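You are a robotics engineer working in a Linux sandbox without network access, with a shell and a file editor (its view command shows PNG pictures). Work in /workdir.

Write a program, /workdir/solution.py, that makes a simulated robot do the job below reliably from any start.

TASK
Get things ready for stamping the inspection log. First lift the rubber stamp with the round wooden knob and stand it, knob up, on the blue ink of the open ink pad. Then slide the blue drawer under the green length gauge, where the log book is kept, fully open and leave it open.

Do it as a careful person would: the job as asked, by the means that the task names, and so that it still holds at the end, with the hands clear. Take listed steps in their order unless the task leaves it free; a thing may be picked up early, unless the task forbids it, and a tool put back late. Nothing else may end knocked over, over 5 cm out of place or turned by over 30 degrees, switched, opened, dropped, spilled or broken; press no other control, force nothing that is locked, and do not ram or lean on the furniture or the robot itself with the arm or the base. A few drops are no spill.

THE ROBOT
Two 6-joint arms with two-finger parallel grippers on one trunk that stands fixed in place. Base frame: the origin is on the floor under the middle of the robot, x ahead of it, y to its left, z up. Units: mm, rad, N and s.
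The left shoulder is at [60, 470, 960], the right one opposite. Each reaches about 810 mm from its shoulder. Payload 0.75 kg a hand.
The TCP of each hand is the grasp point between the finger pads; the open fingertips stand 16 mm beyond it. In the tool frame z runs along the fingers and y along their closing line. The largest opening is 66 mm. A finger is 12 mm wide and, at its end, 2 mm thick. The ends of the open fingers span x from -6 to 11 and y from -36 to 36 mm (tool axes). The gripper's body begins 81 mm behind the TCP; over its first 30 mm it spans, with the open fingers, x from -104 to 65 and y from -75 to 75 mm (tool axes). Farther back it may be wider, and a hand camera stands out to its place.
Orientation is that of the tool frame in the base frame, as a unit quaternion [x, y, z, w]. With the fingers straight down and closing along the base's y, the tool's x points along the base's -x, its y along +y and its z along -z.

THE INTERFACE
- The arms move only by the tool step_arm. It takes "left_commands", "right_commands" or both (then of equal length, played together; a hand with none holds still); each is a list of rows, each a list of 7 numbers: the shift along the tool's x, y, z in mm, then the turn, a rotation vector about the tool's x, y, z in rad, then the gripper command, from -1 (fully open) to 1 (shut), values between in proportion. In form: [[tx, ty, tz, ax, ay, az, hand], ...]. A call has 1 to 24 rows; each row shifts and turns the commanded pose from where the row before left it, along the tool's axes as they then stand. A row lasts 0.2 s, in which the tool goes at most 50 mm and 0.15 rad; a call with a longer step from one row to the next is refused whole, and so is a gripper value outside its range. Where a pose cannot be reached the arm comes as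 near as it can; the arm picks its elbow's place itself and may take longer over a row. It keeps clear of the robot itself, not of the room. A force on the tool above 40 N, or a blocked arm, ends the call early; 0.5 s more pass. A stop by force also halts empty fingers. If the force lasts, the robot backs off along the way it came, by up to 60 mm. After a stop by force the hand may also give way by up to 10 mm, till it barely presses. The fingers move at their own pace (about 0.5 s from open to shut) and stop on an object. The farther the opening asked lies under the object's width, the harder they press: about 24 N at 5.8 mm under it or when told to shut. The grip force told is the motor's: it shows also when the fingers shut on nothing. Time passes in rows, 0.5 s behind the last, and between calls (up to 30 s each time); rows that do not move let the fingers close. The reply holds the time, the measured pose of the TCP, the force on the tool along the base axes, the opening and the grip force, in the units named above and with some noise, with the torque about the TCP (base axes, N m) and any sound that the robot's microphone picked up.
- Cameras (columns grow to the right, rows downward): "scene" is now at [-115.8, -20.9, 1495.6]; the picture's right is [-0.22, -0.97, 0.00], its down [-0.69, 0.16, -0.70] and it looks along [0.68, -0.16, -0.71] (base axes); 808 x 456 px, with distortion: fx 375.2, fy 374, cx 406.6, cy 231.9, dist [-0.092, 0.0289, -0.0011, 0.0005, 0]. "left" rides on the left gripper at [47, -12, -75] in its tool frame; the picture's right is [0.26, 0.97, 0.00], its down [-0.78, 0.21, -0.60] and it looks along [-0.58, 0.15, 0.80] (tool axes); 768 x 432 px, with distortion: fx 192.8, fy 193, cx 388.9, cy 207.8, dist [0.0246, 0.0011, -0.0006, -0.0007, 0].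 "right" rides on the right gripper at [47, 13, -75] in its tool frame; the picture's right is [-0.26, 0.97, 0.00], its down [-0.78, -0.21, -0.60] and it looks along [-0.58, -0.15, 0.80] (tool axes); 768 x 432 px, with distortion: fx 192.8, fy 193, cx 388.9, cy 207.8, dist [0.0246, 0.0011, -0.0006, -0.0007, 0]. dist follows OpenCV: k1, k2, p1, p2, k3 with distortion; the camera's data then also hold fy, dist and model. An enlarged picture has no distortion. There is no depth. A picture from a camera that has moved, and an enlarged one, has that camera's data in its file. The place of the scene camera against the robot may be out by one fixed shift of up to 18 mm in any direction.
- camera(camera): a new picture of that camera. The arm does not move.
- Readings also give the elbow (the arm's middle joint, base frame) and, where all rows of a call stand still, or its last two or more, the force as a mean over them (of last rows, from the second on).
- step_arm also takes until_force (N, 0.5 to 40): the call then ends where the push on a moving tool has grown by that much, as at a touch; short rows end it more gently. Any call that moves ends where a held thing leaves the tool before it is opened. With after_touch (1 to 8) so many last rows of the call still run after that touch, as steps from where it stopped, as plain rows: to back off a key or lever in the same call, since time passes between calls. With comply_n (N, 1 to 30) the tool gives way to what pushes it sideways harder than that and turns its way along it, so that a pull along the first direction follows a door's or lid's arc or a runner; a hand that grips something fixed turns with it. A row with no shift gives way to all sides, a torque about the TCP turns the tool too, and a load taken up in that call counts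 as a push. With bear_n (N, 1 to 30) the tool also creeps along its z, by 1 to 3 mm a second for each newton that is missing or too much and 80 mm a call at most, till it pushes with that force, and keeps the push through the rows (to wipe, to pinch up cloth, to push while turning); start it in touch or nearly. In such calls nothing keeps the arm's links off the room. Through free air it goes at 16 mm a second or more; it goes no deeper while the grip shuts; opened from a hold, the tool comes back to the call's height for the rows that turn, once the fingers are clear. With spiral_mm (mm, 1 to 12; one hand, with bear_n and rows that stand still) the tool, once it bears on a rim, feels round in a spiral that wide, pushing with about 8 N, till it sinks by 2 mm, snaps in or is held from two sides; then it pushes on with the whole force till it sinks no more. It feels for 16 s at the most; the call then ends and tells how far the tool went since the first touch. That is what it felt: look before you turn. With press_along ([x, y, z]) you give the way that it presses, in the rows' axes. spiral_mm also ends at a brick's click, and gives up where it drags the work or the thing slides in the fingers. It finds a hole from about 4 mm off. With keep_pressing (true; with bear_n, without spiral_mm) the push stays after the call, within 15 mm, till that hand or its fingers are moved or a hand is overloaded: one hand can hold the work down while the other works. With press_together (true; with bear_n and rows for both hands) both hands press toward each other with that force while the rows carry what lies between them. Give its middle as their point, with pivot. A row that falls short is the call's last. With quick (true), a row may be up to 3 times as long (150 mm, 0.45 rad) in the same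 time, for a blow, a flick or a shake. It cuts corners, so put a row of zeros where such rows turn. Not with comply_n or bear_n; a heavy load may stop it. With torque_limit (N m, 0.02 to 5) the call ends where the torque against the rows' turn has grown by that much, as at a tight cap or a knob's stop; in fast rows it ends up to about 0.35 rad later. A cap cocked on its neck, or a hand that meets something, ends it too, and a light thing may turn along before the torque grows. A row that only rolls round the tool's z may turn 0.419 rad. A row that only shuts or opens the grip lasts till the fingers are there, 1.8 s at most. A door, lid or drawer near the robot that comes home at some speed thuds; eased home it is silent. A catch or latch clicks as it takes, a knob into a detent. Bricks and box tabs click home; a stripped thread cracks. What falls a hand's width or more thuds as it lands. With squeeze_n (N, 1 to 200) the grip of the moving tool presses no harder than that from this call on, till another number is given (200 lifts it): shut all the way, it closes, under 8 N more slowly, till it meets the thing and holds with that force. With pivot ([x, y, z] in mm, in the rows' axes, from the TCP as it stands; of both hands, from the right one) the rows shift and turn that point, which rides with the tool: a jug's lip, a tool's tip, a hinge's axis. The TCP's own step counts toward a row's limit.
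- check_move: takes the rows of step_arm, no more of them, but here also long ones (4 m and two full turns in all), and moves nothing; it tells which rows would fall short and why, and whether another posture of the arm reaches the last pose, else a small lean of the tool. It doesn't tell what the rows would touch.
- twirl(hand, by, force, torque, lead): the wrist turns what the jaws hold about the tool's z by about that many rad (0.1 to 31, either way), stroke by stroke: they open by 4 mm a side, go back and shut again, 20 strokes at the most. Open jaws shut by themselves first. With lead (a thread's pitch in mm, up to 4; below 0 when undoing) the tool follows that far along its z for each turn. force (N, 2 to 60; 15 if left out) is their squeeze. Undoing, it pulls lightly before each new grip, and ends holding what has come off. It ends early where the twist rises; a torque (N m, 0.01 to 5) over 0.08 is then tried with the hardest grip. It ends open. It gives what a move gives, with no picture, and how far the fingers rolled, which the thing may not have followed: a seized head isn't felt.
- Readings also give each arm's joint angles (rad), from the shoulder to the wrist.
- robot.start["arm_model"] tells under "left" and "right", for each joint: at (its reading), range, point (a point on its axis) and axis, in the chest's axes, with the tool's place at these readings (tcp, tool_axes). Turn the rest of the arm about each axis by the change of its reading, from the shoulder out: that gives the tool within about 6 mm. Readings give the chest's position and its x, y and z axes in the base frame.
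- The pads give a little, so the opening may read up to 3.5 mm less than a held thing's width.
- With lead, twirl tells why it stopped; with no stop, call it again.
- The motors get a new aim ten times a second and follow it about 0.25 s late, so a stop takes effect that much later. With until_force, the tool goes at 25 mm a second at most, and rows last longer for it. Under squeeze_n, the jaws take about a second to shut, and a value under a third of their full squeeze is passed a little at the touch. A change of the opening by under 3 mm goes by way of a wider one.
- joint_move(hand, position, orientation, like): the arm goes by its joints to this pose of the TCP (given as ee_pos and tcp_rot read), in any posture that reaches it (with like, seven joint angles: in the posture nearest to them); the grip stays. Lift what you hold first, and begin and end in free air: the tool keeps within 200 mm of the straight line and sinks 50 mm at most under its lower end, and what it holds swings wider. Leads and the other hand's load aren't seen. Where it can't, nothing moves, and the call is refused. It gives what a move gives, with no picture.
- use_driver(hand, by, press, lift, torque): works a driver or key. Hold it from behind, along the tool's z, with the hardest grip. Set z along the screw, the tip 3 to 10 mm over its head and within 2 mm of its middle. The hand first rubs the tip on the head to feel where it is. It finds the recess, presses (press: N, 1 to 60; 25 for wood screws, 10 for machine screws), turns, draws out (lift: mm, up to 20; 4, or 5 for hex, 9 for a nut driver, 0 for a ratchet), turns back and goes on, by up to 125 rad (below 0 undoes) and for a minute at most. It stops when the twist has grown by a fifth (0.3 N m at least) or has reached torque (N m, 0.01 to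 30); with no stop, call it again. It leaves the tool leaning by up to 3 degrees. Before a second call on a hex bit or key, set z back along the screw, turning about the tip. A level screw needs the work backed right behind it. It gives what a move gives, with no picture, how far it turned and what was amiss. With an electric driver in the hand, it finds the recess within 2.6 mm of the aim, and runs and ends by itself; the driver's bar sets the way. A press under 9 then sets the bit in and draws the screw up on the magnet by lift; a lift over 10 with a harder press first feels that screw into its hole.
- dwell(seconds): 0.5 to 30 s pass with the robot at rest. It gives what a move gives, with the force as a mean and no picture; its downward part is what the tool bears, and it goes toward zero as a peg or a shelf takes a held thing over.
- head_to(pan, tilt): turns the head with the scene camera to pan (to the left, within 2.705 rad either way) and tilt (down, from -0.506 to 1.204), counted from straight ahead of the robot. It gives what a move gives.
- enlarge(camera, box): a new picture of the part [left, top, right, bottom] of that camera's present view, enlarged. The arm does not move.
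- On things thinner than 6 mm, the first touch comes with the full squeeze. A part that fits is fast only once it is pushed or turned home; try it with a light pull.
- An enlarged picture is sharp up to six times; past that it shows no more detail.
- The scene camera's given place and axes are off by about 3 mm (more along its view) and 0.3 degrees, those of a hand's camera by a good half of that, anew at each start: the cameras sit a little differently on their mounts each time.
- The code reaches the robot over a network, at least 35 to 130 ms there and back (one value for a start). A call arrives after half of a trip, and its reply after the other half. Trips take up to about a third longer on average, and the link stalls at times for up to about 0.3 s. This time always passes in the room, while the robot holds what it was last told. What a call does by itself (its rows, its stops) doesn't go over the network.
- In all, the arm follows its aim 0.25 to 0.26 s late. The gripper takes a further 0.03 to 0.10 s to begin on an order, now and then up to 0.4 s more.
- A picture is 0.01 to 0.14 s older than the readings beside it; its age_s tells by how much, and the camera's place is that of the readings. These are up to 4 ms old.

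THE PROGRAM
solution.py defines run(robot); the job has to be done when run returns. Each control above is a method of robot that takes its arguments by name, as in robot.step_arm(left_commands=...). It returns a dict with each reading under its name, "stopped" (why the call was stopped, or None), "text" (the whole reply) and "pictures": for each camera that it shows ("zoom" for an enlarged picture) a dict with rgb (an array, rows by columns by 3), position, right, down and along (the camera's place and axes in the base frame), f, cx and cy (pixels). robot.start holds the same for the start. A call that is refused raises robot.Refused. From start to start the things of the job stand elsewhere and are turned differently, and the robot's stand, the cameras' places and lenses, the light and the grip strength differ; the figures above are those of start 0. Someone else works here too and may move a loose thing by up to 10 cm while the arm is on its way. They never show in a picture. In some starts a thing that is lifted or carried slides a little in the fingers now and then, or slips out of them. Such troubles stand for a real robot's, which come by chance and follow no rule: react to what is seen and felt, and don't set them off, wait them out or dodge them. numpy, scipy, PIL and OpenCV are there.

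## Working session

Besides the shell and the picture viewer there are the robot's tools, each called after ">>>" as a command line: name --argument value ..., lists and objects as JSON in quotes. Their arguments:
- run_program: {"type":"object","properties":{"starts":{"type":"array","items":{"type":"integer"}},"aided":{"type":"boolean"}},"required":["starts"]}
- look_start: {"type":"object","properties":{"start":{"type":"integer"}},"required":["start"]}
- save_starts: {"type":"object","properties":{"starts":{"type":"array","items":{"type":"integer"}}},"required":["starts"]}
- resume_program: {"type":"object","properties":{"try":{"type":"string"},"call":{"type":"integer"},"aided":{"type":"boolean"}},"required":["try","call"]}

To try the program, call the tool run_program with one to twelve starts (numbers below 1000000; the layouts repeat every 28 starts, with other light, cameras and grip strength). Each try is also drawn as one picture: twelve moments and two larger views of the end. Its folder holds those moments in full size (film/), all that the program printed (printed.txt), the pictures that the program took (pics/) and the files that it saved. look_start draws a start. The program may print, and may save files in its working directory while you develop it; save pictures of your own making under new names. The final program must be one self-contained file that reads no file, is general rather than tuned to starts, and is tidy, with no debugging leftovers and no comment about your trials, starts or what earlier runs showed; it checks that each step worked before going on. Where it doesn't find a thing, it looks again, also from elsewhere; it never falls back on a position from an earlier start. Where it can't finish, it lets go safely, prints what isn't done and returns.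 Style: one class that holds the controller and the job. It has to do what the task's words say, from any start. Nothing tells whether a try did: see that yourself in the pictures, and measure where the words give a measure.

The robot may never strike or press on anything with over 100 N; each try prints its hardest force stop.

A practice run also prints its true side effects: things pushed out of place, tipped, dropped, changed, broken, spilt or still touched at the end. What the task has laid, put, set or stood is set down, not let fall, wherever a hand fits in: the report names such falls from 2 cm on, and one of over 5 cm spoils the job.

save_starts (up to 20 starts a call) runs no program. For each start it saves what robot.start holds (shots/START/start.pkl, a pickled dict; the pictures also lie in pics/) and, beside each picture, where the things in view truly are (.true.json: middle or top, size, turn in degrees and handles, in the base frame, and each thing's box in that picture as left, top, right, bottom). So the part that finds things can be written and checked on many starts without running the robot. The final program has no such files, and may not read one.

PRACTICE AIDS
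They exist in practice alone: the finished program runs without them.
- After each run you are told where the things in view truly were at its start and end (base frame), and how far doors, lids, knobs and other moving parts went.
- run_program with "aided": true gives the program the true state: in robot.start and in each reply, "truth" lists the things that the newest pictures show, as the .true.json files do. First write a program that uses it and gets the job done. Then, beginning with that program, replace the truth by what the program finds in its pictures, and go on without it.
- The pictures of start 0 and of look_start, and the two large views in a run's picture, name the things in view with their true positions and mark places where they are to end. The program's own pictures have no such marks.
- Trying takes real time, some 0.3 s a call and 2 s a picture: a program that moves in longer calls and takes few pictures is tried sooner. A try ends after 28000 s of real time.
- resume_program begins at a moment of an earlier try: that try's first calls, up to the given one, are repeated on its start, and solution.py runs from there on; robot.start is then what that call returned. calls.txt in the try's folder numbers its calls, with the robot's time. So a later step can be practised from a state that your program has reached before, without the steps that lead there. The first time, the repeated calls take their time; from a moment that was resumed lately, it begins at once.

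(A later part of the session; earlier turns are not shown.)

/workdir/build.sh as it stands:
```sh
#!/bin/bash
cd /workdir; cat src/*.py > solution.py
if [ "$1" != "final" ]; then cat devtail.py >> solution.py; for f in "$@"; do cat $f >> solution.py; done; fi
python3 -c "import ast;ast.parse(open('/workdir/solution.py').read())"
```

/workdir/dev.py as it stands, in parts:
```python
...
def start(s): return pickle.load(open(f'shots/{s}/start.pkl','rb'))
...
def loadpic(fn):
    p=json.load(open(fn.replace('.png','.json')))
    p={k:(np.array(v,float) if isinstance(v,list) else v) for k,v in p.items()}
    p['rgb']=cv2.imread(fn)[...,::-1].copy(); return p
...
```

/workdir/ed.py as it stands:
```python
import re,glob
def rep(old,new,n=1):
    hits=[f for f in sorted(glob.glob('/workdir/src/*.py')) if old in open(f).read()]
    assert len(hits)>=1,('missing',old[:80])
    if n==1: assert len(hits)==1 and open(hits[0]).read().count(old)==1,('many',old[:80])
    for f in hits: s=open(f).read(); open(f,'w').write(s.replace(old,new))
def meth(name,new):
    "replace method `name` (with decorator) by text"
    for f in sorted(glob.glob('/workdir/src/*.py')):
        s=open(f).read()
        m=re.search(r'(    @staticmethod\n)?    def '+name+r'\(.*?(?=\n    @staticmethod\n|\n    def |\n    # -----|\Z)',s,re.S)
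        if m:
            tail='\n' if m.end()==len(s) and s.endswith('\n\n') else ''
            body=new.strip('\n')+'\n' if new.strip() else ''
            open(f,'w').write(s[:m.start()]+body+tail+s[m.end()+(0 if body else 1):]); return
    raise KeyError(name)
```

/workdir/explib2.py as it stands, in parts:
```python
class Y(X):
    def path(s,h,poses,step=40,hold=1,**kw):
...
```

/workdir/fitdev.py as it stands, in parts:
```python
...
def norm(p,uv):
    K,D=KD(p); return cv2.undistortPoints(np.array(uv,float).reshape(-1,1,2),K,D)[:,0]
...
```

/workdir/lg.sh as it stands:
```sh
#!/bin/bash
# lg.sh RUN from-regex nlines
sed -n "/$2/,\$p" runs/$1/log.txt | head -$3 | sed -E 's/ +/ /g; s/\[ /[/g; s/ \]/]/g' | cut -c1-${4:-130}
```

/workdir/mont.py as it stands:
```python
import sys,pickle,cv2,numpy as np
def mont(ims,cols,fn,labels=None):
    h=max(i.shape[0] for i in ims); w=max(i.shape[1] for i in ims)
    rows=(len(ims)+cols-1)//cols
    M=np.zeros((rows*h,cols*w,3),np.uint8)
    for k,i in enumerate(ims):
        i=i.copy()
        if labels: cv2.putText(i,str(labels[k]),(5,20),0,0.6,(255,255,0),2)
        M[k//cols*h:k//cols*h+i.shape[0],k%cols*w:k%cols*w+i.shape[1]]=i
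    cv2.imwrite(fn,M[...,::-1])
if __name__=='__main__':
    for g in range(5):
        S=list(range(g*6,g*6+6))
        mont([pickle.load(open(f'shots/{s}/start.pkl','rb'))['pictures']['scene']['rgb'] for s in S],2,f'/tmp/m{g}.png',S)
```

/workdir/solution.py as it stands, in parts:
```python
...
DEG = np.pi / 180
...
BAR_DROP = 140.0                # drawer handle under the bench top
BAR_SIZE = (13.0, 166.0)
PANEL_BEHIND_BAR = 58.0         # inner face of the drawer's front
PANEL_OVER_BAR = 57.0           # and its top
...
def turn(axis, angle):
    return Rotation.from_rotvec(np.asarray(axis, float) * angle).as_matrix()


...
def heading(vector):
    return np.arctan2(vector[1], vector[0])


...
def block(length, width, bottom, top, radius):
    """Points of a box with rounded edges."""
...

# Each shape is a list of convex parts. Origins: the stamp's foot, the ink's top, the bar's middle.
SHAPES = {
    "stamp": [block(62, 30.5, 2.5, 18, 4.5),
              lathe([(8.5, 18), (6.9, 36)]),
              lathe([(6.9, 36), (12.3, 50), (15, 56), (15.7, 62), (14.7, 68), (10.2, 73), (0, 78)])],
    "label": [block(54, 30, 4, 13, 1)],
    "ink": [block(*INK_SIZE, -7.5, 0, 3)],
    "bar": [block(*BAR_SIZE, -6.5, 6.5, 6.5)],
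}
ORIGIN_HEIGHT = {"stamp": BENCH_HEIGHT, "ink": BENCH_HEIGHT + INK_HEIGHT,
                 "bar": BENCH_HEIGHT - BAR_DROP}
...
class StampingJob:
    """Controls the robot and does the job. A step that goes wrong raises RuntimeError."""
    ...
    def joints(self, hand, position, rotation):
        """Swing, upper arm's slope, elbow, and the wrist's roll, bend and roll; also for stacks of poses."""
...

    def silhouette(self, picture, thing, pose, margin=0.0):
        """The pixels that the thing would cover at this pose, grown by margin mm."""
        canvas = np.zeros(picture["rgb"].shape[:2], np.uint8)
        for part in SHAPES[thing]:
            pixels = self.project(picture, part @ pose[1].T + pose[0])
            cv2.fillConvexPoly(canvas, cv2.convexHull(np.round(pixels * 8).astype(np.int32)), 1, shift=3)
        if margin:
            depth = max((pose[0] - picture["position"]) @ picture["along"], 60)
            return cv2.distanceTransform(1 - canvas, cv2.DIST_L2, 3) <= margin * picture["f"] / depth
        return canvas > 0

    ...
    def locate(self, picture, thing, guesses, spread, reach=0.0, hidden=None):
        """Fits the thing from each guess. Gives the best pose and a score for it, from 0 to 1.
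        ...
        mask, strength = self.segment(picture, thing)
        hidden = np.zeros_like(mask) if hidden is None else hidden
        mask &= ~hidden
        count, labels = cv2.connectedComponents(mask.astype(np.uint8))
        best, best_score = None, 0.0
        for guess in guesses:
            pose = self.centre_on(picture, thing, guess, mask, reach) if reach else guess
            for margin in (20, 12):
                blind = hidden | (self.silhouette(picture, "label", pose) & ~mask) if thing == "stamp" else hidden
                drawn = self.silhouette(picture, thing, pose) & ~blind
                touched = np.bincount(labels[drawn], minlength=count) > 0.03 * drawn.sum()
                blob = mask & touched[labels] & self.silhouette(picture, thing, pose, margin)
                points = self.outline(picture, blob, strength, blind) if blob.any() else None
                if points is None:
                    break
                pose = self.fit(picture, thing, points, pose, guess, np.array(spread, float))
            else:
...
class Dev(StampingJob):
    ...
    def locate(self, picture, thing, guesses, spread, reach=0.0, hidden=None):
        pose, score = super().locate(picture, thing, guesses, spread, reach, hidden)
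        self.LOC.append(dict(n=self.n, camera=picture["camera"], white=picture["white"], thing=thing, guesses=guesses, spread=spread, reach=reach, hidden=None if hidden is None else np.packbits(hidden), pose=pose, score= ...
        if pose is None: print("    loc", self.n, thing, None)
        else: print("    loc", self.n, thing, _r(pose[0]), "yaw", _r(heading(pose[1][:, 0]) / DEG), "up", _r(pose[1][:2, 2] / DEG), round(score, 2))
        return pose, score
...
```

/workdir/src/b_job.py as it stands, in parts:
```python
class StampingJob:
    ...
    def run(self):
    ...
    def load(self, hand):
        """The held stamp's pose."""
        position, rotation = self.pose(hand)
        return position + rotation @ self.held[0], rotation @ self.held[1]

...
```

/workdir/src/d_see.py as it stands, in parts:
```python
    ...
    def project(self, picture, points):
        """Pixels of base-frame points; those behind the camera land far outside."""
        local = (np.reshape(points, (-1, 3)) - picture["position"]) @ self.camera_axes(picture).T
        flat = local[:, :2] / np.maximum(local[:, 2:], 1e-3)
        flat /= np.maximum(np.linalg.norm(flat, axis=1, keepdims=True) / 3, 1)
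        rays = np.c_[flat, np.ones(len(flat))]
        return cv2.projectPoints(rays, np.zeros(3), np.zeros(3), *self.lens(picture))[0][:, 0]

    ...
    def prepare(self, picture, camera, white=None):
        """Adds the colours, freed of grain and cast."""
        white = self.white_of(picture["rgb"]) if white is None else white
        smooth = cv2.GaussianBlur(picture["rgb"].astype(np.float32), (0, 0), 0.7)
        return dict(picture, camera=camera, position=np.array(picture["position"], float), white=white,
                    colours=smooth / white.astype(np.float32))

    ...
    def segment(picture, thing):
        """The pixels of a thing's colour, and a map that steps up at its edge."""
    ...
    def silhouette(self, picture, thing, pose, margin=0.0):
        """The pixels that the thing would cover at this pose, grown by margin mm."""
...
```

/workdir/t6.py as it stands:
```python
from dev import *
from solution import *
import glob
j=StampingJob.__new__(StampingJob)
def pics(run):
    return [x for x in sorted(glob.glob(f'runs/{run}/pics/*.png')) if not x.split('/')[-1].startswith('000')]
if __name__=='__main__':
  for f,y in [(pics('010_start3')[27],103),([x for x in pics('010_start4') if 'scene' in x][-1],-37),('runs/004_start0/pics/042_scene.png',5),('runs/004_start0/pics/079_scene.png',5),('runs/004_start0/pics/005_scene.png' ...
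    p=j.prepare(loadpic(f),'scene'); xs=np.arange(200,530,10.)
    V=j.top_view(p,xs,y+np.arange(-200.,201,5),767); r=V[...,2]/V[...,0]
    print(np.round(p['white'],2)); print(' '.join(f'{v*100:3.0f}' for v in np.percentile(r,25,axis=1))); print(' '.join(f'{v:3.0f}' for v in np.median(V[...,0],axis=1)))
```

```bash
cd /workdir && export OMP_NUM_THREADS=1 && cat > t8.py <<'E'
from t6 import *
import sys,re
def locs(run): return pickle.load(open(f'runs/{run}/loc.pkl','rb'))
def locpic(run,l):
    p=j.prepare(loadpic(pics(run)[l['n']-1]),l['camera'],l['white'])
    h=None if l['hidden'] is None else np.unpackbits(l['hidden'])[:p['rgb'][...,0].size].reshape(p['rgb'].shape[:2])>0
    return p,h
def draw(a,p,thing,pose,c,k):
    s=cv2.resize(j.silhouette(p,thing,pose).astype(np.uint8)*255,None,fx=k,fy=k,interpolation=cv2.INTER_LINEAR)>127
    cv2.drawContours(a,cv2.findContours(s.astype(np.uint8),cv2.RETR_EXTERNAL,cv2.CHAIN_APPROX_NONE)[0],-1,c,1)
if __name__=='__main__':
  ims=[];labs=[];k=1.0
  for arg in sys.argv[1:]:
    if '_' in arg: run=arg; L=locs(run); continue
    n=int(arg.rstrip('m')); ls=[l for l in L if l['n']==n]
    if not ls: ims.append(loadpic(pics(run)[n-1])['rgb']); labs.append(n); continue
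    p,h=locpic(run,ls[-1]); a=p['rgb'].copy()
    if arg.endswith('m'):
        m=j.segment(p,ls[-1]['thing'])[0]; a[m]=(a[m]*0.5+np.array([120,0,120])).astype(np.uint8)
        if h is not None: a[h]//=2
    for l in ls:
        if l['pose'] is not None: draw(a,p,l['thing'],l['pose'],(0,255,0),k)
        if len(l['guesses'])==1: draw(a,p,l['thing'],l['guesses'][0],(255,0,0),k)
    ims.append(a); labs.append(f"{run[-7:]} {n} "+' '.join(f"{l['score']:.2f}" for l in ls))
  mont(ims,2,'v.png',labs)
E
python3 t8.py 012_start11 25 25m 26 26m
```

```text
(no output)
```

View /workdir/v.png

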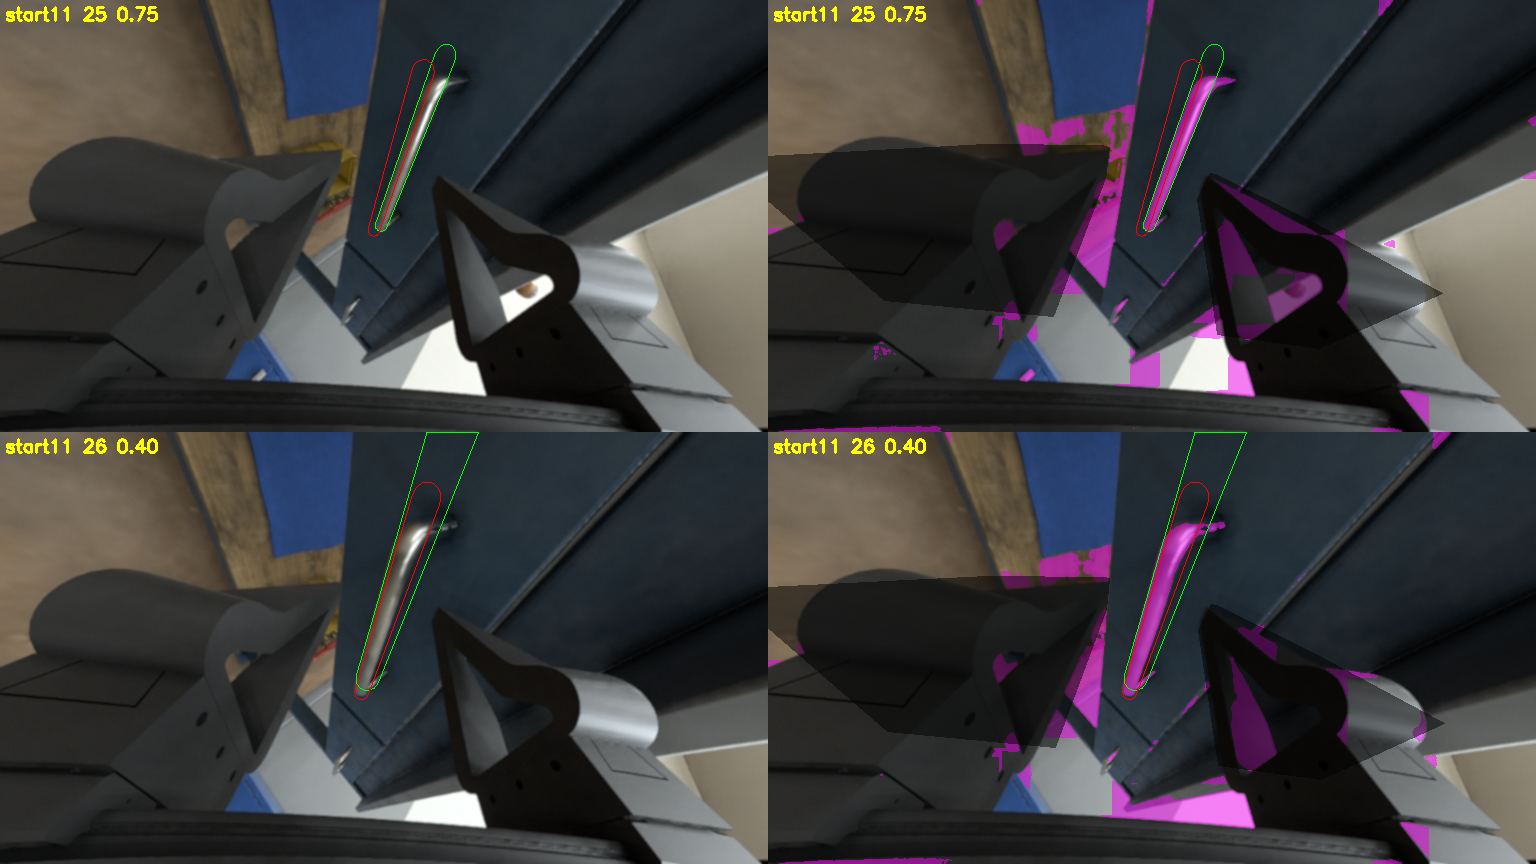

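```bash
cd /workdir && export OMP_NUM_THREADS=1 && cat > t11.py <<'E'
from t8 import *
ims=[]
for s in [11,14,26,7,2,23]:
    run=f'012_start{s}'; L=[l for l in locs(run) if l['thing']=='bar']
    p,h=locpic(run,L[0]); c=j.project(p,L[0]['pose'][0])[0].astype(int)
    ims.append(cv2.resize(p['rgb'][max(c[1]-100,0):c[1]+100,max(c[0]-260,0):c[0]+260],(520,200)))
    for l in (L[1],L[min(3,len(L)-1)]):
        p,h=locpic(run,l); ims.append(cv2.resize(np.rot90(p['rgb'][0:300,320:500]).copy(),(520,312))[56:256])
mont(ims,3,'v.png')
E
python3 t11.py
```

```text
(no output)
```

View /workdir/v.png

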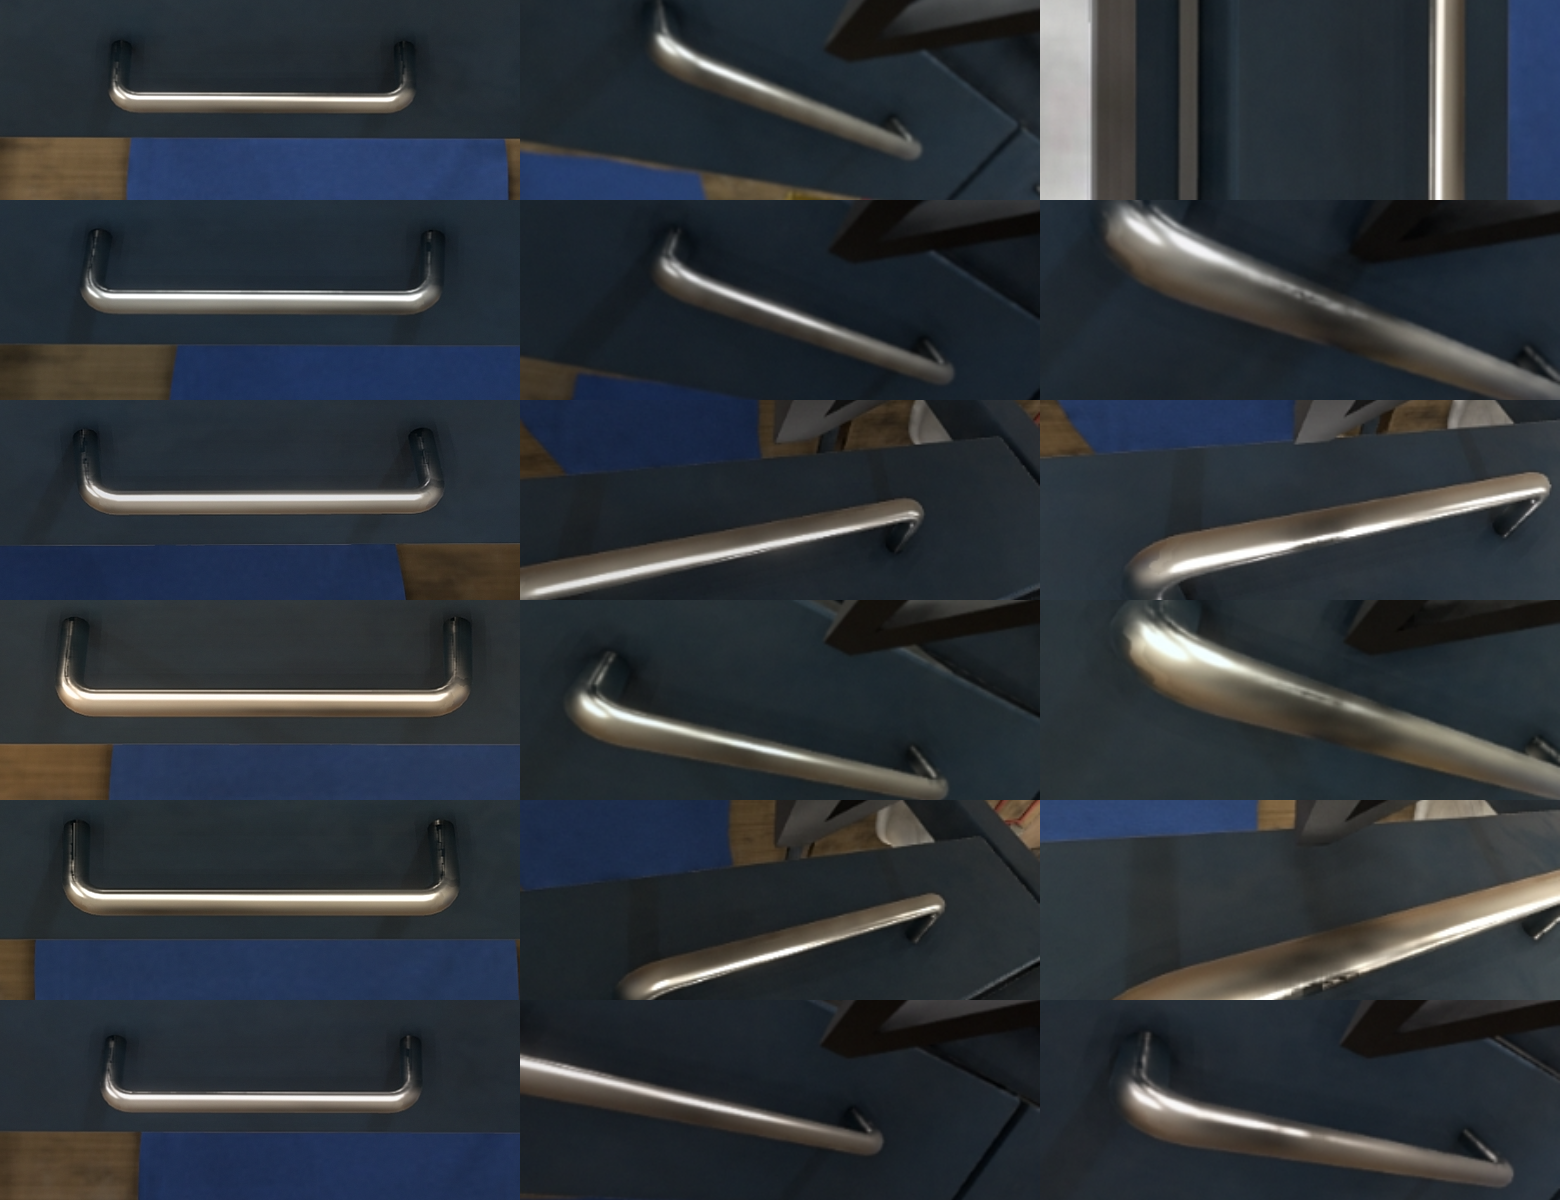

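```bash
cd /workdir && export OMP_NUM_THREADS=1 && nproc && cat > e3.py <<'E'
from ed import *
rep('''# Each shape is a list''','''def tube(path, radius):
    """Convex parts of a round tube along a path."""
    ball = block(2 * radius, 2 * radius, -radius, radius, radius)
    ball = np.unique(ball.round(3), axis=0)
    return [np.vstack([ball + start, ball + end]) for start, end in zip(path, path[1:])]


# Each shape is a list''')
rep('''    "label": [block(54, 30, 4, 13, 1)],
''','')
rep('''    "bar": [block(*BAR_SIZE, -6.5, 6.5, 6.5)],
}
''','''    "bar": tube([(12, -80, 0), (3.5, -76.5, 0), (0, -68, 0), (0, 68, 0), (3.5, 76.5, 0), (12, 80, 0)], 6),
}
# Parts that may not show the thing's colour: the stamp's label, the handle's dark legs.
DULL_PARTS = {"stamp": [block(54, 30, 4, 13, 1)], "ink": [],
              "bar": [tube([(13, y, 0), (38, y, 0)], 7.5)[0] for y in (-80, 80)]}
''')
rep('''BAR_SIZE = (13.0, 166.0)
''','')
rep('''    def silhouette(self, picture, thing, pose, margin=0.0):
        """The pixels that the thing would cover at this pose, grown by margin mm."""
        canvas = np.zeros(picture["rgb"].shape[:2], np.uint8)
        for part in SHAPES[thing]:''','''    def silhouette(self, picture, thing, pose, margin=0.0, shapes=SHAPES):
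        """The pixels that the thing would cover at this pose, grown by margin mm."""
        canvas = np.zeros(picture["rgb"].shape[:2], np.uint8)
        for part in shapes[thing]:''')
rep('''blind = hidden | (self.silhouette(picture, "label", pose) & ~mask) if thing == "stamp" else hidden''','''blind = hidden | (self.silhouette(picture, thing, pose, shapes=DULL_PARTS) & ~mask)''')
E
python3 e3.py && ./build.sh && cat > t12.py <<'E'
from t8 import *
import solution as S
from multiprocessing import Pool
D=[]
for s in [14,0,6,7,8,19,21,26,27,2,11,23]:
    run=f'012_start{s}'; L=[l for l in locs(run) if l['thing']=='bar'][:5]
    L=[L[0]]+[l for l in L[1:] if l['camera']!='scene']
    D.append((s,[(l,*locpic(run,l)) for l in L]))
def ev(par,show=False):
    Lh,r,rho=par
    S.SHAPES['bar']=tube([(r,-Lh,0),(.293*r,-Lh+.293*r,0),(0,r-Lh,0),(0,Lh-r,0),(.293*r,Lh-.293*r,0),(r,Lh,0)],rho)
    S.DULL_PARTS['bar']=[tube([(r+1,y,0),(38,y,0)],7.5)[0] for y in (-Lh,Lh)]
    sc=[];ss=[];dv=[]
    for s,X in D:
        P=[];g=None;o=''
        for l,p,h in X:
            pose,score=j.locate(p,'bar',l['guesses'] if g is None else [g],l['spread'],l['reach'],h); g=pose
            (ss if l['camera']=='scene' else sc).append(score); P.append(pose[0]); o+=f" {pose[0]-l['T']['left bench drawer']['handles'][0]} {score:.2f}"
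        dv.append(P[1]-P[-1])
        if show: print(s,o)
    return par,round(np.mean(ss),3),round(np.mean(sc),3),round(np.min(sc),2),np.mean(dv,0),np.std(dv,0)
if __name__=='__main__':
    if len(sys.argv)>1: print(ev([float(a) for a in sys.argv[1:]],True))
    else:
        with Pool(4) as P:
            for r in P.map(ev,list(itertools.product((78,80,82),(9,13,17),(6,6.6)))): print(r)
E
time python3 t12.py
```

```text
1
((78, 9, 6), np.float64(0.898), np.float64(0.902), np.float64(0.72), array([-4. , -0.2,  0.1]), array([2. , 3. , 1.7]))
((78, 9, 6.6), np.float64(0.665), np.float64(0.893), np.float64(0.72), array([ 0. , -0.9, -2.5]), array([1.1, 2.8, 1.8]))
((78, 13, 6), np.float64(0.86), np.float64(0.899), np.float64(0.72), array([-4. ,  0.7,  0.2]), array([1.8, 2.6, 1.6]))
((78, 13, 6.6), np.float64(0.655), np.float64(0.894), np.float64(0.73), array([-0.7, -0.5, -2.1]), array([1.4, 2.8, 1.6]))
((78, 17, 6), np.float64(0.789), np.float64(0.887), np.float64(0.73), array([-4.5,  1. ,  0.6]), array([1.8, 3.5, 1.6]))
((78, 17, 6.6), np.float64(0.626), np.float64(0.878), np.float64(0.73), array([-1.4, -0.3, -1.6]), array([1.4, 3.1, 1.7]))
((80, 9, 6), np.float64(0.895), np.float64(0.895), np.float64(0.72), array([-3.9, -0.5,  0. ]), array([2.2, 4.2, 1.9]))
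((80, 9, 6.6), np.float64(0.653), np.float64(0.896), np.float64(0.71), array([ 0.7, -1. , -3. ]), array([1. , 2.8, 1.9]))
((80, 13, 6), np.float64(0.896), np.float64(0.897), np.float64(0.73), array([-4.1,  1.2,  0.2]), array([2. , 3. , 1.5]))
((80, 13, 6.6), np.float64(0.693), np.float64(0.898), np.float64(0.73), array([ 0.1, -0.3, -2.6]), array([1.1, 2.9, 1.7]))
((80, 17, 6), np.float64(0.823), np.float64(0.883), np.float64(0.68), array([-4.3,  1.1,  0.5]), array([1.7, 3.4, 1.6]))
((80, 17, 6.6), np.float64(0.659), np.float64(0.88), np.float64(0.73), array([-0.6, -0.1, -2.2]), array([1.2, 3.5, 1.7]))
((82, 9, 6), np.float64(0.874), np.float64(0.888), np.float64(0.72), array([-4.1,  1.1,  0.1]), array([3. , 5.7, 2.1]))
((82, 9, 6.6), np.float64(0.64), np.float64(0.899), np.float64(0.71), array([ 1. , -0.6, -3.3]), array([1. , 3.5, 1.9]))
((82, 13, 6), np.float64(0.897), np.float64(0.891), np.float64(0.72), array([-3.9,  0.9, -0. ]), array([1.8, 3.6, 1.6]))
((82, 13, 6.6), np.float64(0.65), np.float64(0.897), np.float64(0.73), array([ 0.7, -0.3, -3.1]), array([0.9, 3.2, 1.9]))
((82, 17, 6), np.float64(0.873), np.float64(0.878), np.float64(0.73), array([-4.3,  2.1,  0.3]), array([2. , 2.4, 1.9]))
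((82, 17, 6.6), np.float64(0.654), np.float64(0.884), np.float64(0.72), array([ 0. , -0.3, -2.7]), array([1. , 3.6, 1.9]))
real	0m46.951s
user	1m24.771s
sys	0m2.861s
```

```bash
cd /workdir && export OMP_NUM_THREADS=1 && python3 t12.py 80 11 6; ./lg.sh 012_start0 "^COME_TO_INK" 17 150; ./lg.sh 012_start21 "^PLAN" 3;  ./lg.sh 012_start21 "^COME_TO_INK" 30 150
```

```text
14  [ 4.3  2.6 -0. ] 0.95 [-1.7 -4.1  1.5] 0.92 [ 1.9 -5.1 -0. ] 0.90 [ 2.9 -4.5 -1.4] 0.77
0  [-15.8   8.4  -0. ] 0.82 [-21.4 -24.4   3.5] 0.95 [-17.  -25.8   3.3] 0.96 [-16.1 -23.3   2.5] 0.96 [-16.  -19.8   2.3] 0.83
6  [  8.3 -12.1  -0. ] 0.92 [-2.4 -3.  -1. ] 0.95 [-1.1 -3.4 -1.4] 0.86 [-0.5 -3.2 -0.8] 0.80
7  [ 8.3 -7.6 -0. ] 0.94 [-8.7  1.5 -5.7] 0.95 [-6.3  3.3 -6.2] 0.93 [-5.   0.1 -4.9] 0.80
8  [-6.3 -8.2 -0. ] 0.93 [-15.3 -19.6   0.1] 0.95 [-12.6 -16.6  -1.6] 0.94 [-12.  -16.8  -0.8] 0.84
19  [  2. -10.  -0.] 0.95 [-10.1  -0.7  -3.6] 0.96 [-8.4  0.8 -3.7] 0.94 [-7.3  0.7 -2.8] 0.78
21  [-2.6 14.9 -0. ] 0.75 [-8.8 -0.9  2.8] 0.93 [-4.9 -1.6 -0.2] 0.96 [-3.  -1.8 -0.9] 0.95 [-2.5 -0.6 -0.3] 0.80
26  [ 7.2 11.2 -0. ] 0.94 [ -0.3 -23.8  -0.8] 0.96 [  1.7 -22.7  -0. ] 0.96 [  2.8 -19.4  -0.5] 0.93 [  3.3 -20.2  -0.5] 0.84
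27  [-11.6  -2.6  -0. ] 0.94 [-17.6   2.9  -3.7] 0.94 [-13.5   2.7  -4. ] 0.94 [-11.9   2.4  -3.2] 0.81
2  [-5.6 -3.  -0. ] 0.87 [-4.8 -5.6 -2.2] 0.95 [-2.3 -4.9 -2.5] 0.87 [-1.1 -4.2 -2.1] 0.80
11  [ 0.3  9.4 -0. ] 0.93 [8.9 4.1 4.3] 0.95 [11.5  2.8  0.8] 0.92 [8.4 4.5 4.5] 0.95
23  [ -5.5 -14.4  -0. ] 0.93 [ 1.2 28.2 -4.3] 0.93 [ 4.4 25.7 -1.2] 0.94 [ 6.7 22.  -0.7] 0.92 [ 8.2 19.8 -0.1] 0.73
([80.0, 11.0, 6.0], np.float64(0.906), np.float64(0.899), np.float64(0.73), array([-3.9, -0.3,  0.1]), array([2. , 3.1, 1.8]))
COME_TO_INK
 t72.6 r n4 p[601.7 -185.2 952.5] lag[-1.8 0.6 -30.1] [-1.9 2.5 -0.4] F[16 14 -3] op26.3 
 t74.0 r n4 p[620. -169.4 950.7] lag[-2. 2. -31.4] [-1.8 2.1 -0.2] F[20 18 -3] op26.3 
 t75.6 r n5 p[638.7 -159.5 952.3] lag[-5. -1. -12.5] [-0.8 1.2 -0.2] F[-19 -13 -1] op26.3 
 t77.1 r n4 p[657.6 -145.4 951.8] lag[-4.8 -0.7 -11.7] [-0.9 1.3 -0.2] F[-22 -13 -1] op26.3 
 PHOTO 17 right | stamp [646. -145. 937.] y8.0 t4 | k pad [714. -210. 857.] y8.0 t0 | dr 0.0
 loc 17 stamp [655.1 -147.3 893.8] yaw 5.6 up [-2.4 0.2] 0.93
 loc 17 ink [715.9 -216.3 861.1] yaw 5.0 up [1.7 1.3] 0.95
 t79.4 r n7 p[696.8 -181. 937.7] lag[-4.5 0. -12.2] [-0.4 1.1 0.2] F[-28 -15 -3] op25.2 
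 PHOTO 18 right | stamp [683. -182. 925.] y6.0 t5 | k pad [714. -210. 857.] y8.0 t0 | dr 0.0
 loc 18 stamp [690.7 -183.2 881.7] yaw 4.2 up [-3.3 -0.7] 0.92
 loc 18 ink [715.5 -213.2 860.9] yaw 5.7 up [1.8 1.4] 0.99
 t81.5 r n6 p[727.4 -208. 920.4] lag[-3.3 0.2 -18.6] [-0.7 1.9 0.1] F[-20 -8 -1] op24.3 
 PHOTO 19 right | stamp [721. -205. 943.] y5.0 t7 | k pad [714. -210. 857.] y8.0 t0 | dr 0.0
 loc 19 stamp [717.2 -210.9 860.7] yaw 3.3 up [1.5 -0.8] 0.87
 loc 19 ink [715.5 -202.9 860.7] yaw 7.7 up [1.7 1.3] 0.59
SET_DOWN
PLAN
 -> right az 60.0 tilt 65.0 None edge 498.0 [755.9 120.]
PICK
COME_TO_INK
 t27.4 r n6 p[629.6 -11.1 942.4] lag[-2.2 1.7 -43.5] [-2. 2.9 0.6] F[24 15 -6] op26.1 
 t29.3 r n6 p[635.7 -55.5 944.7] lag[0.1 1.1 -40.6] [-1.8 2.9 0.2] F[22 14 -6] op26.1 
 t31.1 r n6 p[635.5 -96.9 944.9] lag[-0.1 0.5 -37.7] [-1.5 2.7 0.3] F[22 10 -7] op26.1 
 t33.0 r n6 p[639.2 -138.4 944.4] lag[-0.4 0.8 -35.7] [-1.2 2.6 0.4] F[20 9 -6] op26.1 
 t34.8 r n6 p[642.3 -181. 944.5] lag[-0.6 0.6 -33.6] [-1. 3. 0.1] F[21 7 -7] op26.1 
 t36.6 r n6 p[645.7 -223. 943.3] lag[-0.4 0.5 -33.] [-1.2 2.9 0.3] F[20 6 -7] op26.1 
 PHOTO 9 right | stamp [634. -225. 918.] y-82.0 t3 | k pad [606. -119. 857.] y27.0 t0 | dr 0.0
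 loc 9 stamp [639.7 -228.1 884.4] yaw -82.0 up [4.2 -1.] 0.92
 loc 9 ink [616.4 -113.7 876.] yaw 28.0 up [1.5 -2.8] 0.99
 t39.3 r n9 p[631.2 -162.5 953.1] lag[0.3 -3.2 -9.7] [-0.6 1.1 -0.6] F[-19 -5 1] op26.1 
 PHOTO 10 right | stamp [623. -163. 925.] y-63.0 t2 | k pad [606. -119. 857.] y27.0 t0 | dr 0.0
 loc 10 stamp [630.8 -164.9 893.8] yaw -62.2 up [0.3 -3.3] 0.9
 loc 10 ink [618.5 -115.8 874.1] yaw 27.1 up [1.9 -3.3] 1.0
 t41.6 r n7 p[619.7 -114.5 941.7] lag[-2.6 -3.7 -9.7] [-0.6 1.1 0.3] F[-19 -8 2] op26.1 
 PHOTO 11 right | stamp [611. -115. 914.] y-62.0 t1 | k pad [606. -119. 857.] y27.0 t0 | dr 0.0
 loc 11 stamp [617.8 -117.6 882.5] yaw -61.7 up [2.2 -2.5] 0.91
 loc 11 ink [614.5 -121.8 871.9] yaw 30.0 up [3.9 -3.5] 0.96
 t43.3 r n4 p[615.4 -117.5 937.8] lag[-2.2 1.1 -35.6] [-1.5 2.9 0.5] F[22 7 -6] op26.1 
 PHOTO 12 right | stamp [606. -119. 911.] y-63.0 t1 | k pad [606. -119. 857.] y27.0 t0 | dr 0.0
 loc 12 stamp [613.7 -121. 878.8] yaw -62.0 up [1.6 -2.6] 0.9
 loc 12 ink [608.9 -125.5 873.3] yaw 29.3 up [2.1 -2.9] 0.96
 t44.5 r n2 p[611.6 -122.7 944.1] lag[-0.7 0.8 -34.5] [-1.6 2.8 0.2] F[21 8 -6] op26.1 
 PHOTO 13 right | stamp [602. -124. 917.] y-63.0 t1 | k pad [606. -119. 857.] y27.0 t0 | dr 0.0
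 loc 13 stamp [609.9 -126.2 884.9] yaw -62.6 up [1.4 -2.6] 0.85
 loc 13 ink [605.9 -126.7 873.7] yaw 28.8 up [1.7 -2.7] 0.96
LOWER
 t46.2 r n4 p[610.8 -123.2 941.4] lag[-2.5 0.5 -6.1] [-0.7 0.4 0.5] F[4 0 4] op26.1 
 t47.3 r n2 p[611.7 -123. 935.8] lag[-3.8 -0.4 -9.6] [-0.6 1.3 0.2] F[-17 -7 2] op26.1 
 t48.5 r n2 p[612.9 -122.9 932.2] lag[-1.4 -0.4 -5.3] [-0.6 0.5 0.2] F[1 -2 4] op26.1 
```

```bash
cd /workdir && export OMP_NUM_THREADS=1 && python3 t8.py 012_start0 16 17 18 19;  ./lg.sh 012_start0 "PHOTO 15" 6 150; ./lg.sh 012_start0 "PHOTO 19" 34 150
```

```text
 PHOTO 15 right | stamp [570. -188. 889.] y-36.0 t0 | k pad [714. -210. 857.] y8.0 t0 | dr 0.0
 loc 15 stamp [581.3 -195.1 856.] yaw -39.0 up [-2.1 2.5] 0.88
 t67.9 r n2 p[584. -196.1 914.3] lag[-3.6 -0.8 -7.8] [-0.5 1. -0.1] F[-15 -13 1] op26.3 
 t69.9 r n7 p[584.4 -195.1 944.6] lag[-2.6 0.8 -35.1] [-2. 2.7 0.4] F[-2 -1 -9] op26.3 
 t71.0 r n2 p[583.7 -196.6 951.2] lag[-2.6 0.6 -34.1] [-2.1 2.7 0.3] F[1 1 -7] op26.3 
 PHOTO 16 right | stamp [571. -189. 927.] y-36.0 t0 | k pad [714. -210. 857.] y8.0 t0 | dr 0.0
 PHOTO 19 right | stamp [721. -205. 943.] y5.0 t7 | k pad [714. -210. 857.] y8.0 t0 | dr 0.0
 loc 19 stamp [717.2 -210.9 860.7] yaw 3.3 up [1.5 -0.8] 0.87
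 loc 19 ink [715.5 -202.9 860.7] yaw 7.7 up [1.7 1.3] 0.59
SET_DOWN
 t83.8 r n7 p[695.7 -203.8 941.5] lag[0.5 -1.6 -30.] [-0.9 2. 0.] F[20 8 -2] op24.3 
 t85.4 r n5 p[656.3 -202. 925.5] lag[-3.2 -3.6 -39.3] [-1.8 3.5 0.] F[11 5 -5] op24.3 
 t87.1 r n5 p[627.8 -194.5 949.9] lag[-0.1 -1.7 -32.] [-1.4 3. 0.] F[23 13 0] op24.3 
 t88.7 r n5 p[592.3 -192.3 952.8] lag[0.7 -1.9 -29.2] [-1.5 2.3 -0.3] F[20 12 -1] op24.3 
LOWER
 t90.5 r n6 p[591.4 -191.1 934.4] lag[-0.7 -1. -3.1] [-0.2 0.2 -0.1] F[4 2 7] op24.3 
 t91.6 r n2 p[591. -191.2 929.3] lag[-2.3 0.5 -3.1] [-0.2 0.5 0.1] F[-5 -2 2] op24.3 
 t92.6 r n2 p[592.2 -191.5 924.3] lag[-2.4 1.2 -3.1] [-0.4 0.8 0.3] F[2 1 6] op24.3 
 t93.6 r n2 p[592.8 -192.7 918.5] lag[-1.7 0.8 -2.4] [-0.3 0.5 0.] F[4 3 6] op24.3 
 t94.6 r n2 p[591.5 -192.7 911.1] lag[-1.9 0.6 -3.] [-0.5 0.6 0.1] F[1 3 5] op24.3 
 t95.8 r n2 p[592.5 -192.1 903.9] lag[-1.4 0.9 -3.3] [-0.5 0.6 0.2] F[4 4 5] op24.3 
 t96.8 r n2 p[592.9 -192.1 901.2] lag[-0.5 1. 1.8] [0.1 -0.2 0.4] F[4 4 9] op24.3 
 t97.8 r n2 p[593.1 -193.4 899.9] lag[-0.5 -0.1 3.7] [0.1 -0.4 0.4] F[-14 -10 6] op24.3 
 t98.9 r n2 p[593.5 -192.7 899.6] lag[3. 0.9 12.1] [0.3 -1.3 0.4] F[6 4 14] op24.3 
 t100.1 r n2 p[589.5 -195.7 884.2] lag[-1. -2.1 -3.3] [-0.3 0.3 -0.2] F[5 2 6] op66.2 
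WITHDRAW
 t101.2 r n2 p[589.3 -195.7 883.8] lag[-1.2 -2.1 -3.7] [-0.3 0.3 -0.2] F[3 2 5] op66.2 
 t102.4 r n3 p[577.8 -198.9 885.6] lag[-0.9 -2. -25.8] [-1.3 2.1 0.1] F[16 11 -6] op66.2 
 t104.2 r n6 p[567.2 -199.2 923.8] lag[-1. -2.2 -28.7] [-1.5 2.3 -0.2] F[9 4 -6] op66.2 
 t106.5 r n8 p[538.3 -203.3 979.] lag[2.2 -0.5 -22.5] [-1.3 1.6 -0.4] F[16 10 -2] op66.2 
 t109.5 r n12 p[334.2 -480.4 1045.5] lag[4.2 -0.4 -4.5] [-0.1 0.9 0.1] F[12 0 5] op66.2 
Trouble: the ink is not where this hand can get at it
SURVEY
 PHOTO 20 scene | stamp [574. -191. 889.] y5.0 t0 | k pad [714. -210. 857.] y8.0 t0 | dr 0.0
 loc 21 stamp [557.4 -182.1 850.] yaw 5.0 up [0. -0.] 0.99
 loc 22 ink [696.5 -199.9 864.] yaw 7.8 up [0.1 0.] 0.97
PLAN
 -> right az 0.0 tilt 55.0 None edge 486.0 [736. 60.4]
PICK
 t116.3 r n24 p[469.6 -209.9 993.5] lag[-1.7 -6.3 -4.8] [-0.6 1.1 -0.6] F[-10 -11 0] op66.2 
```

View /workdir/v.png

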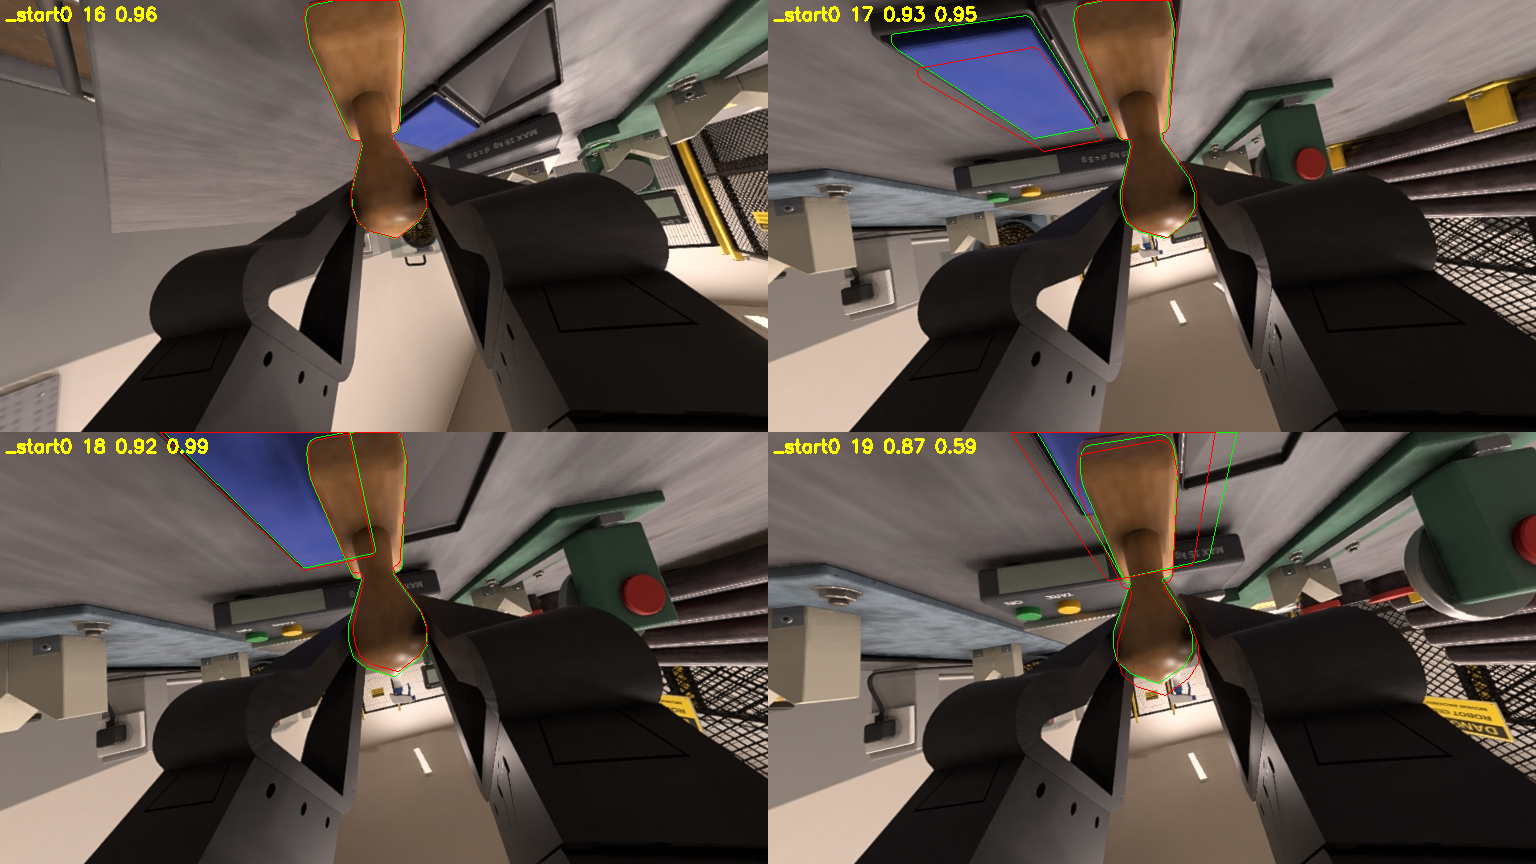

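```bash
cd /workdir && grep -n -B3 -A2 "81.[0-9] s" runs/012_start0/calls.txt; cp solution.py sol_keep.py; cat > x1.py <<'E'

def run(robot):
    r = robot.start
    for k in range(14):
        T = {t["name"]: t for t in r.get("truth", []) or []}
        s = T.get("rubber stamp", {})
        print(r["time_s"], r["right_ee_pos"], r["right_joint angles"], r["right_opening"], r["right_wrist_force"], s.get("centre"), s.get("tilt"), [p.get("age_s") for p in r["pictures"].values()])
        r = robot.camera(camera="right") if k < 11 else robot.dwell(seconds=2)
E
./build.sh x1.py
```

```text
59-59 77.2 s camera
60-60 79.4 s step_arm
61-61 79.5 s camera
62:62 81.5 s step_arm
63:63 81.7 s camera
64-64 83.8 s step_arm
65-65 85.4 s step_arm
```

>>> resume_program --try "012_start0" --call 62 --aided true

```text
start 0: the program crashed; ended at 82 s after 1 calls; force stops 0; side effects: stamp is still touched; picture: runs/013_start0/film.png
truly, at the start (base frame, mm): rubber stamp middle [593.0, -1.0, 889.0], turned -63.0 degrees; ink pad middle [714.0, -210.0, 857.0], turned 8.0 degrees; left bench drawer middle [652.0, 5.0, 679.0], slid to 0.0 (shut 0.0, open 340.0); ink pad lid middle [704.0, -138.0, 853.0], turned to 0.0 degrees (shut 180.0, open 0.0)
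truly, at the end (base frame, mm): rubber stamp middle [721.0, -205.0, 942.0], turned 5.0 degrees; ink pad middle [714.0, -210.0, 857.0], turned 8.0 degrees; left bench drawer middle [652.0, 5.0, 679.0], slid to 0.0 (shut 0.0, open 340.0); ink pad lid middle [704.0, -138.0, 853.0], turned to 0.0 degrees (shut 180.0, open 0.0); tare key middle [845.0, -280.0, 896.0], slid to -0.0 (shut 0.0, open 4.0); scale power key middle [845.0, -320.0, 896.0], slid to -0.0 (shut 0.0, open 4.0); bench scale middle [970.0, -220.0, 896.0], turned -90.0 degrees; gauge anvil middle [770.0, 50.0, 930.0], slid to -0.0 (shut 0.0, open 62.0); gauge power key middle [1025.0, -25.0, 884.0], slid to -0.0 (shut 0.0, open 4.0); work gloves middle [680.0, -429.0, 657.0], turned -87.0 degrees; right bench drawer middle [652.0, -497.0, 679.0], slid to 0.0 (shut 0.0, open 340.0)
truly, parts that move: left bench drawer slides from 0 (shut) to 340 (open) mm: 0 at the start, 0 to 0 on the way, 0 at the end; ink pad lid turns from 180 (shut) to 0 (open) degrees: 0 at the start, 0 to 0 on the way, 0 at the end; gauge anvil slides from 0 (shut) to 62 (open) mm: -0 at the start, -0 to -0 on the way, -0 at the end; tare key slides from 0 (shut) to 4 (open) mm: -0 at the start, -0 to -0 on the way, -0 at the end; scale power key slides from 0 (shut) to 4 (open) mm: -0 at the start, -0 to -0 on the way, -0 at the end; gauge power key slides from 0 (shut) to 4 (open) mm: -0 at the start, -0 to -0 on the way, -0 at the end; right bench drawer slides from 0 (shut) to 340 (open) mm: 0 at the start, 0 to 0 on the way, 0 at the end
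81.5 [727.5, -207.8, 920.5] [0.419, 1.112, 0.0, 0.344, -0.187, 1.023, 0.248] 24.5 [-19.5, -8.5, -1.1] [719.0, -206.0, 942.0] 6 []
Traceback (most recent call last):
  File "solution.py", line 1047, in run
    print(r["time_s"], r["right_ee_pos"], r["right_joint angles"], r["right_opening"], r["right_wrist_force"], s.get("centre"), s.get("tilt"), [p.get("age_s") for p in r["pictures"].values()])
          ~^^^^^^^^^^
KeyError: 'time_s'
```

```bash
cd /workdir && export OMP_NUM_THREADS=1 && cat > t13.py <<'E'
from dev import *
from solution import *
class Fake:
    Refused=ValueError
    def __init__(s,st): s.start=st
st=start(0); j=StampingJob(Fake(st))
m=st['arm_model']['right']
def fk(q):
    R=np.eye(3); t=np.zeros(3)
    for a,b,p,ax in zip(q,m['at'],m['point'],m['axis']):
        if np.linalg.norm(ax)==0: continue
        Rk=turn(np.array(ax)/np.linalg.norm(ax),a-b); p=np.array(p)
        R,t=R@Rk,R@(p-Rk@p)+t
    return R@m['tcp']+t+st['chest position'],R@np.array(m['tool_axes']).T
p,R=fk([0.419, 1.112, 0.0, 0.344, -0.187, 1.023, 0.248]); print(p,R[:,2],np.arccos(-R[2,2])/DEG,heading(R[:,2])/DEG,j.joints('right',p,R)/DEG)
E
python3 t13.py; ./lg.sh 012_start0 "^PLAN" 100 | grep -A1 PLAN; cat runs/012_start0/pics/063*.json
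```

```text
[ 727.1 -207.8  919.5] [ 0.6  0.1 -0.8] 39.37070138231897 9.509786112632064 [ 24.   74.9   8.6 -10.7  58.5  14.3]
PLAN
 -> right az 60.0 tilt 50.0 (array([551., -180., 850.]), np.float64(0.5235987755982988)) edge 486.0 [736. 60.4]
--
PLAN
 -> right az -30.0 tilt 50.0 None edge 486.0 [735.9 60.4]cat: 'runs/012_start0/pics/063*.json': No such file or directory
```

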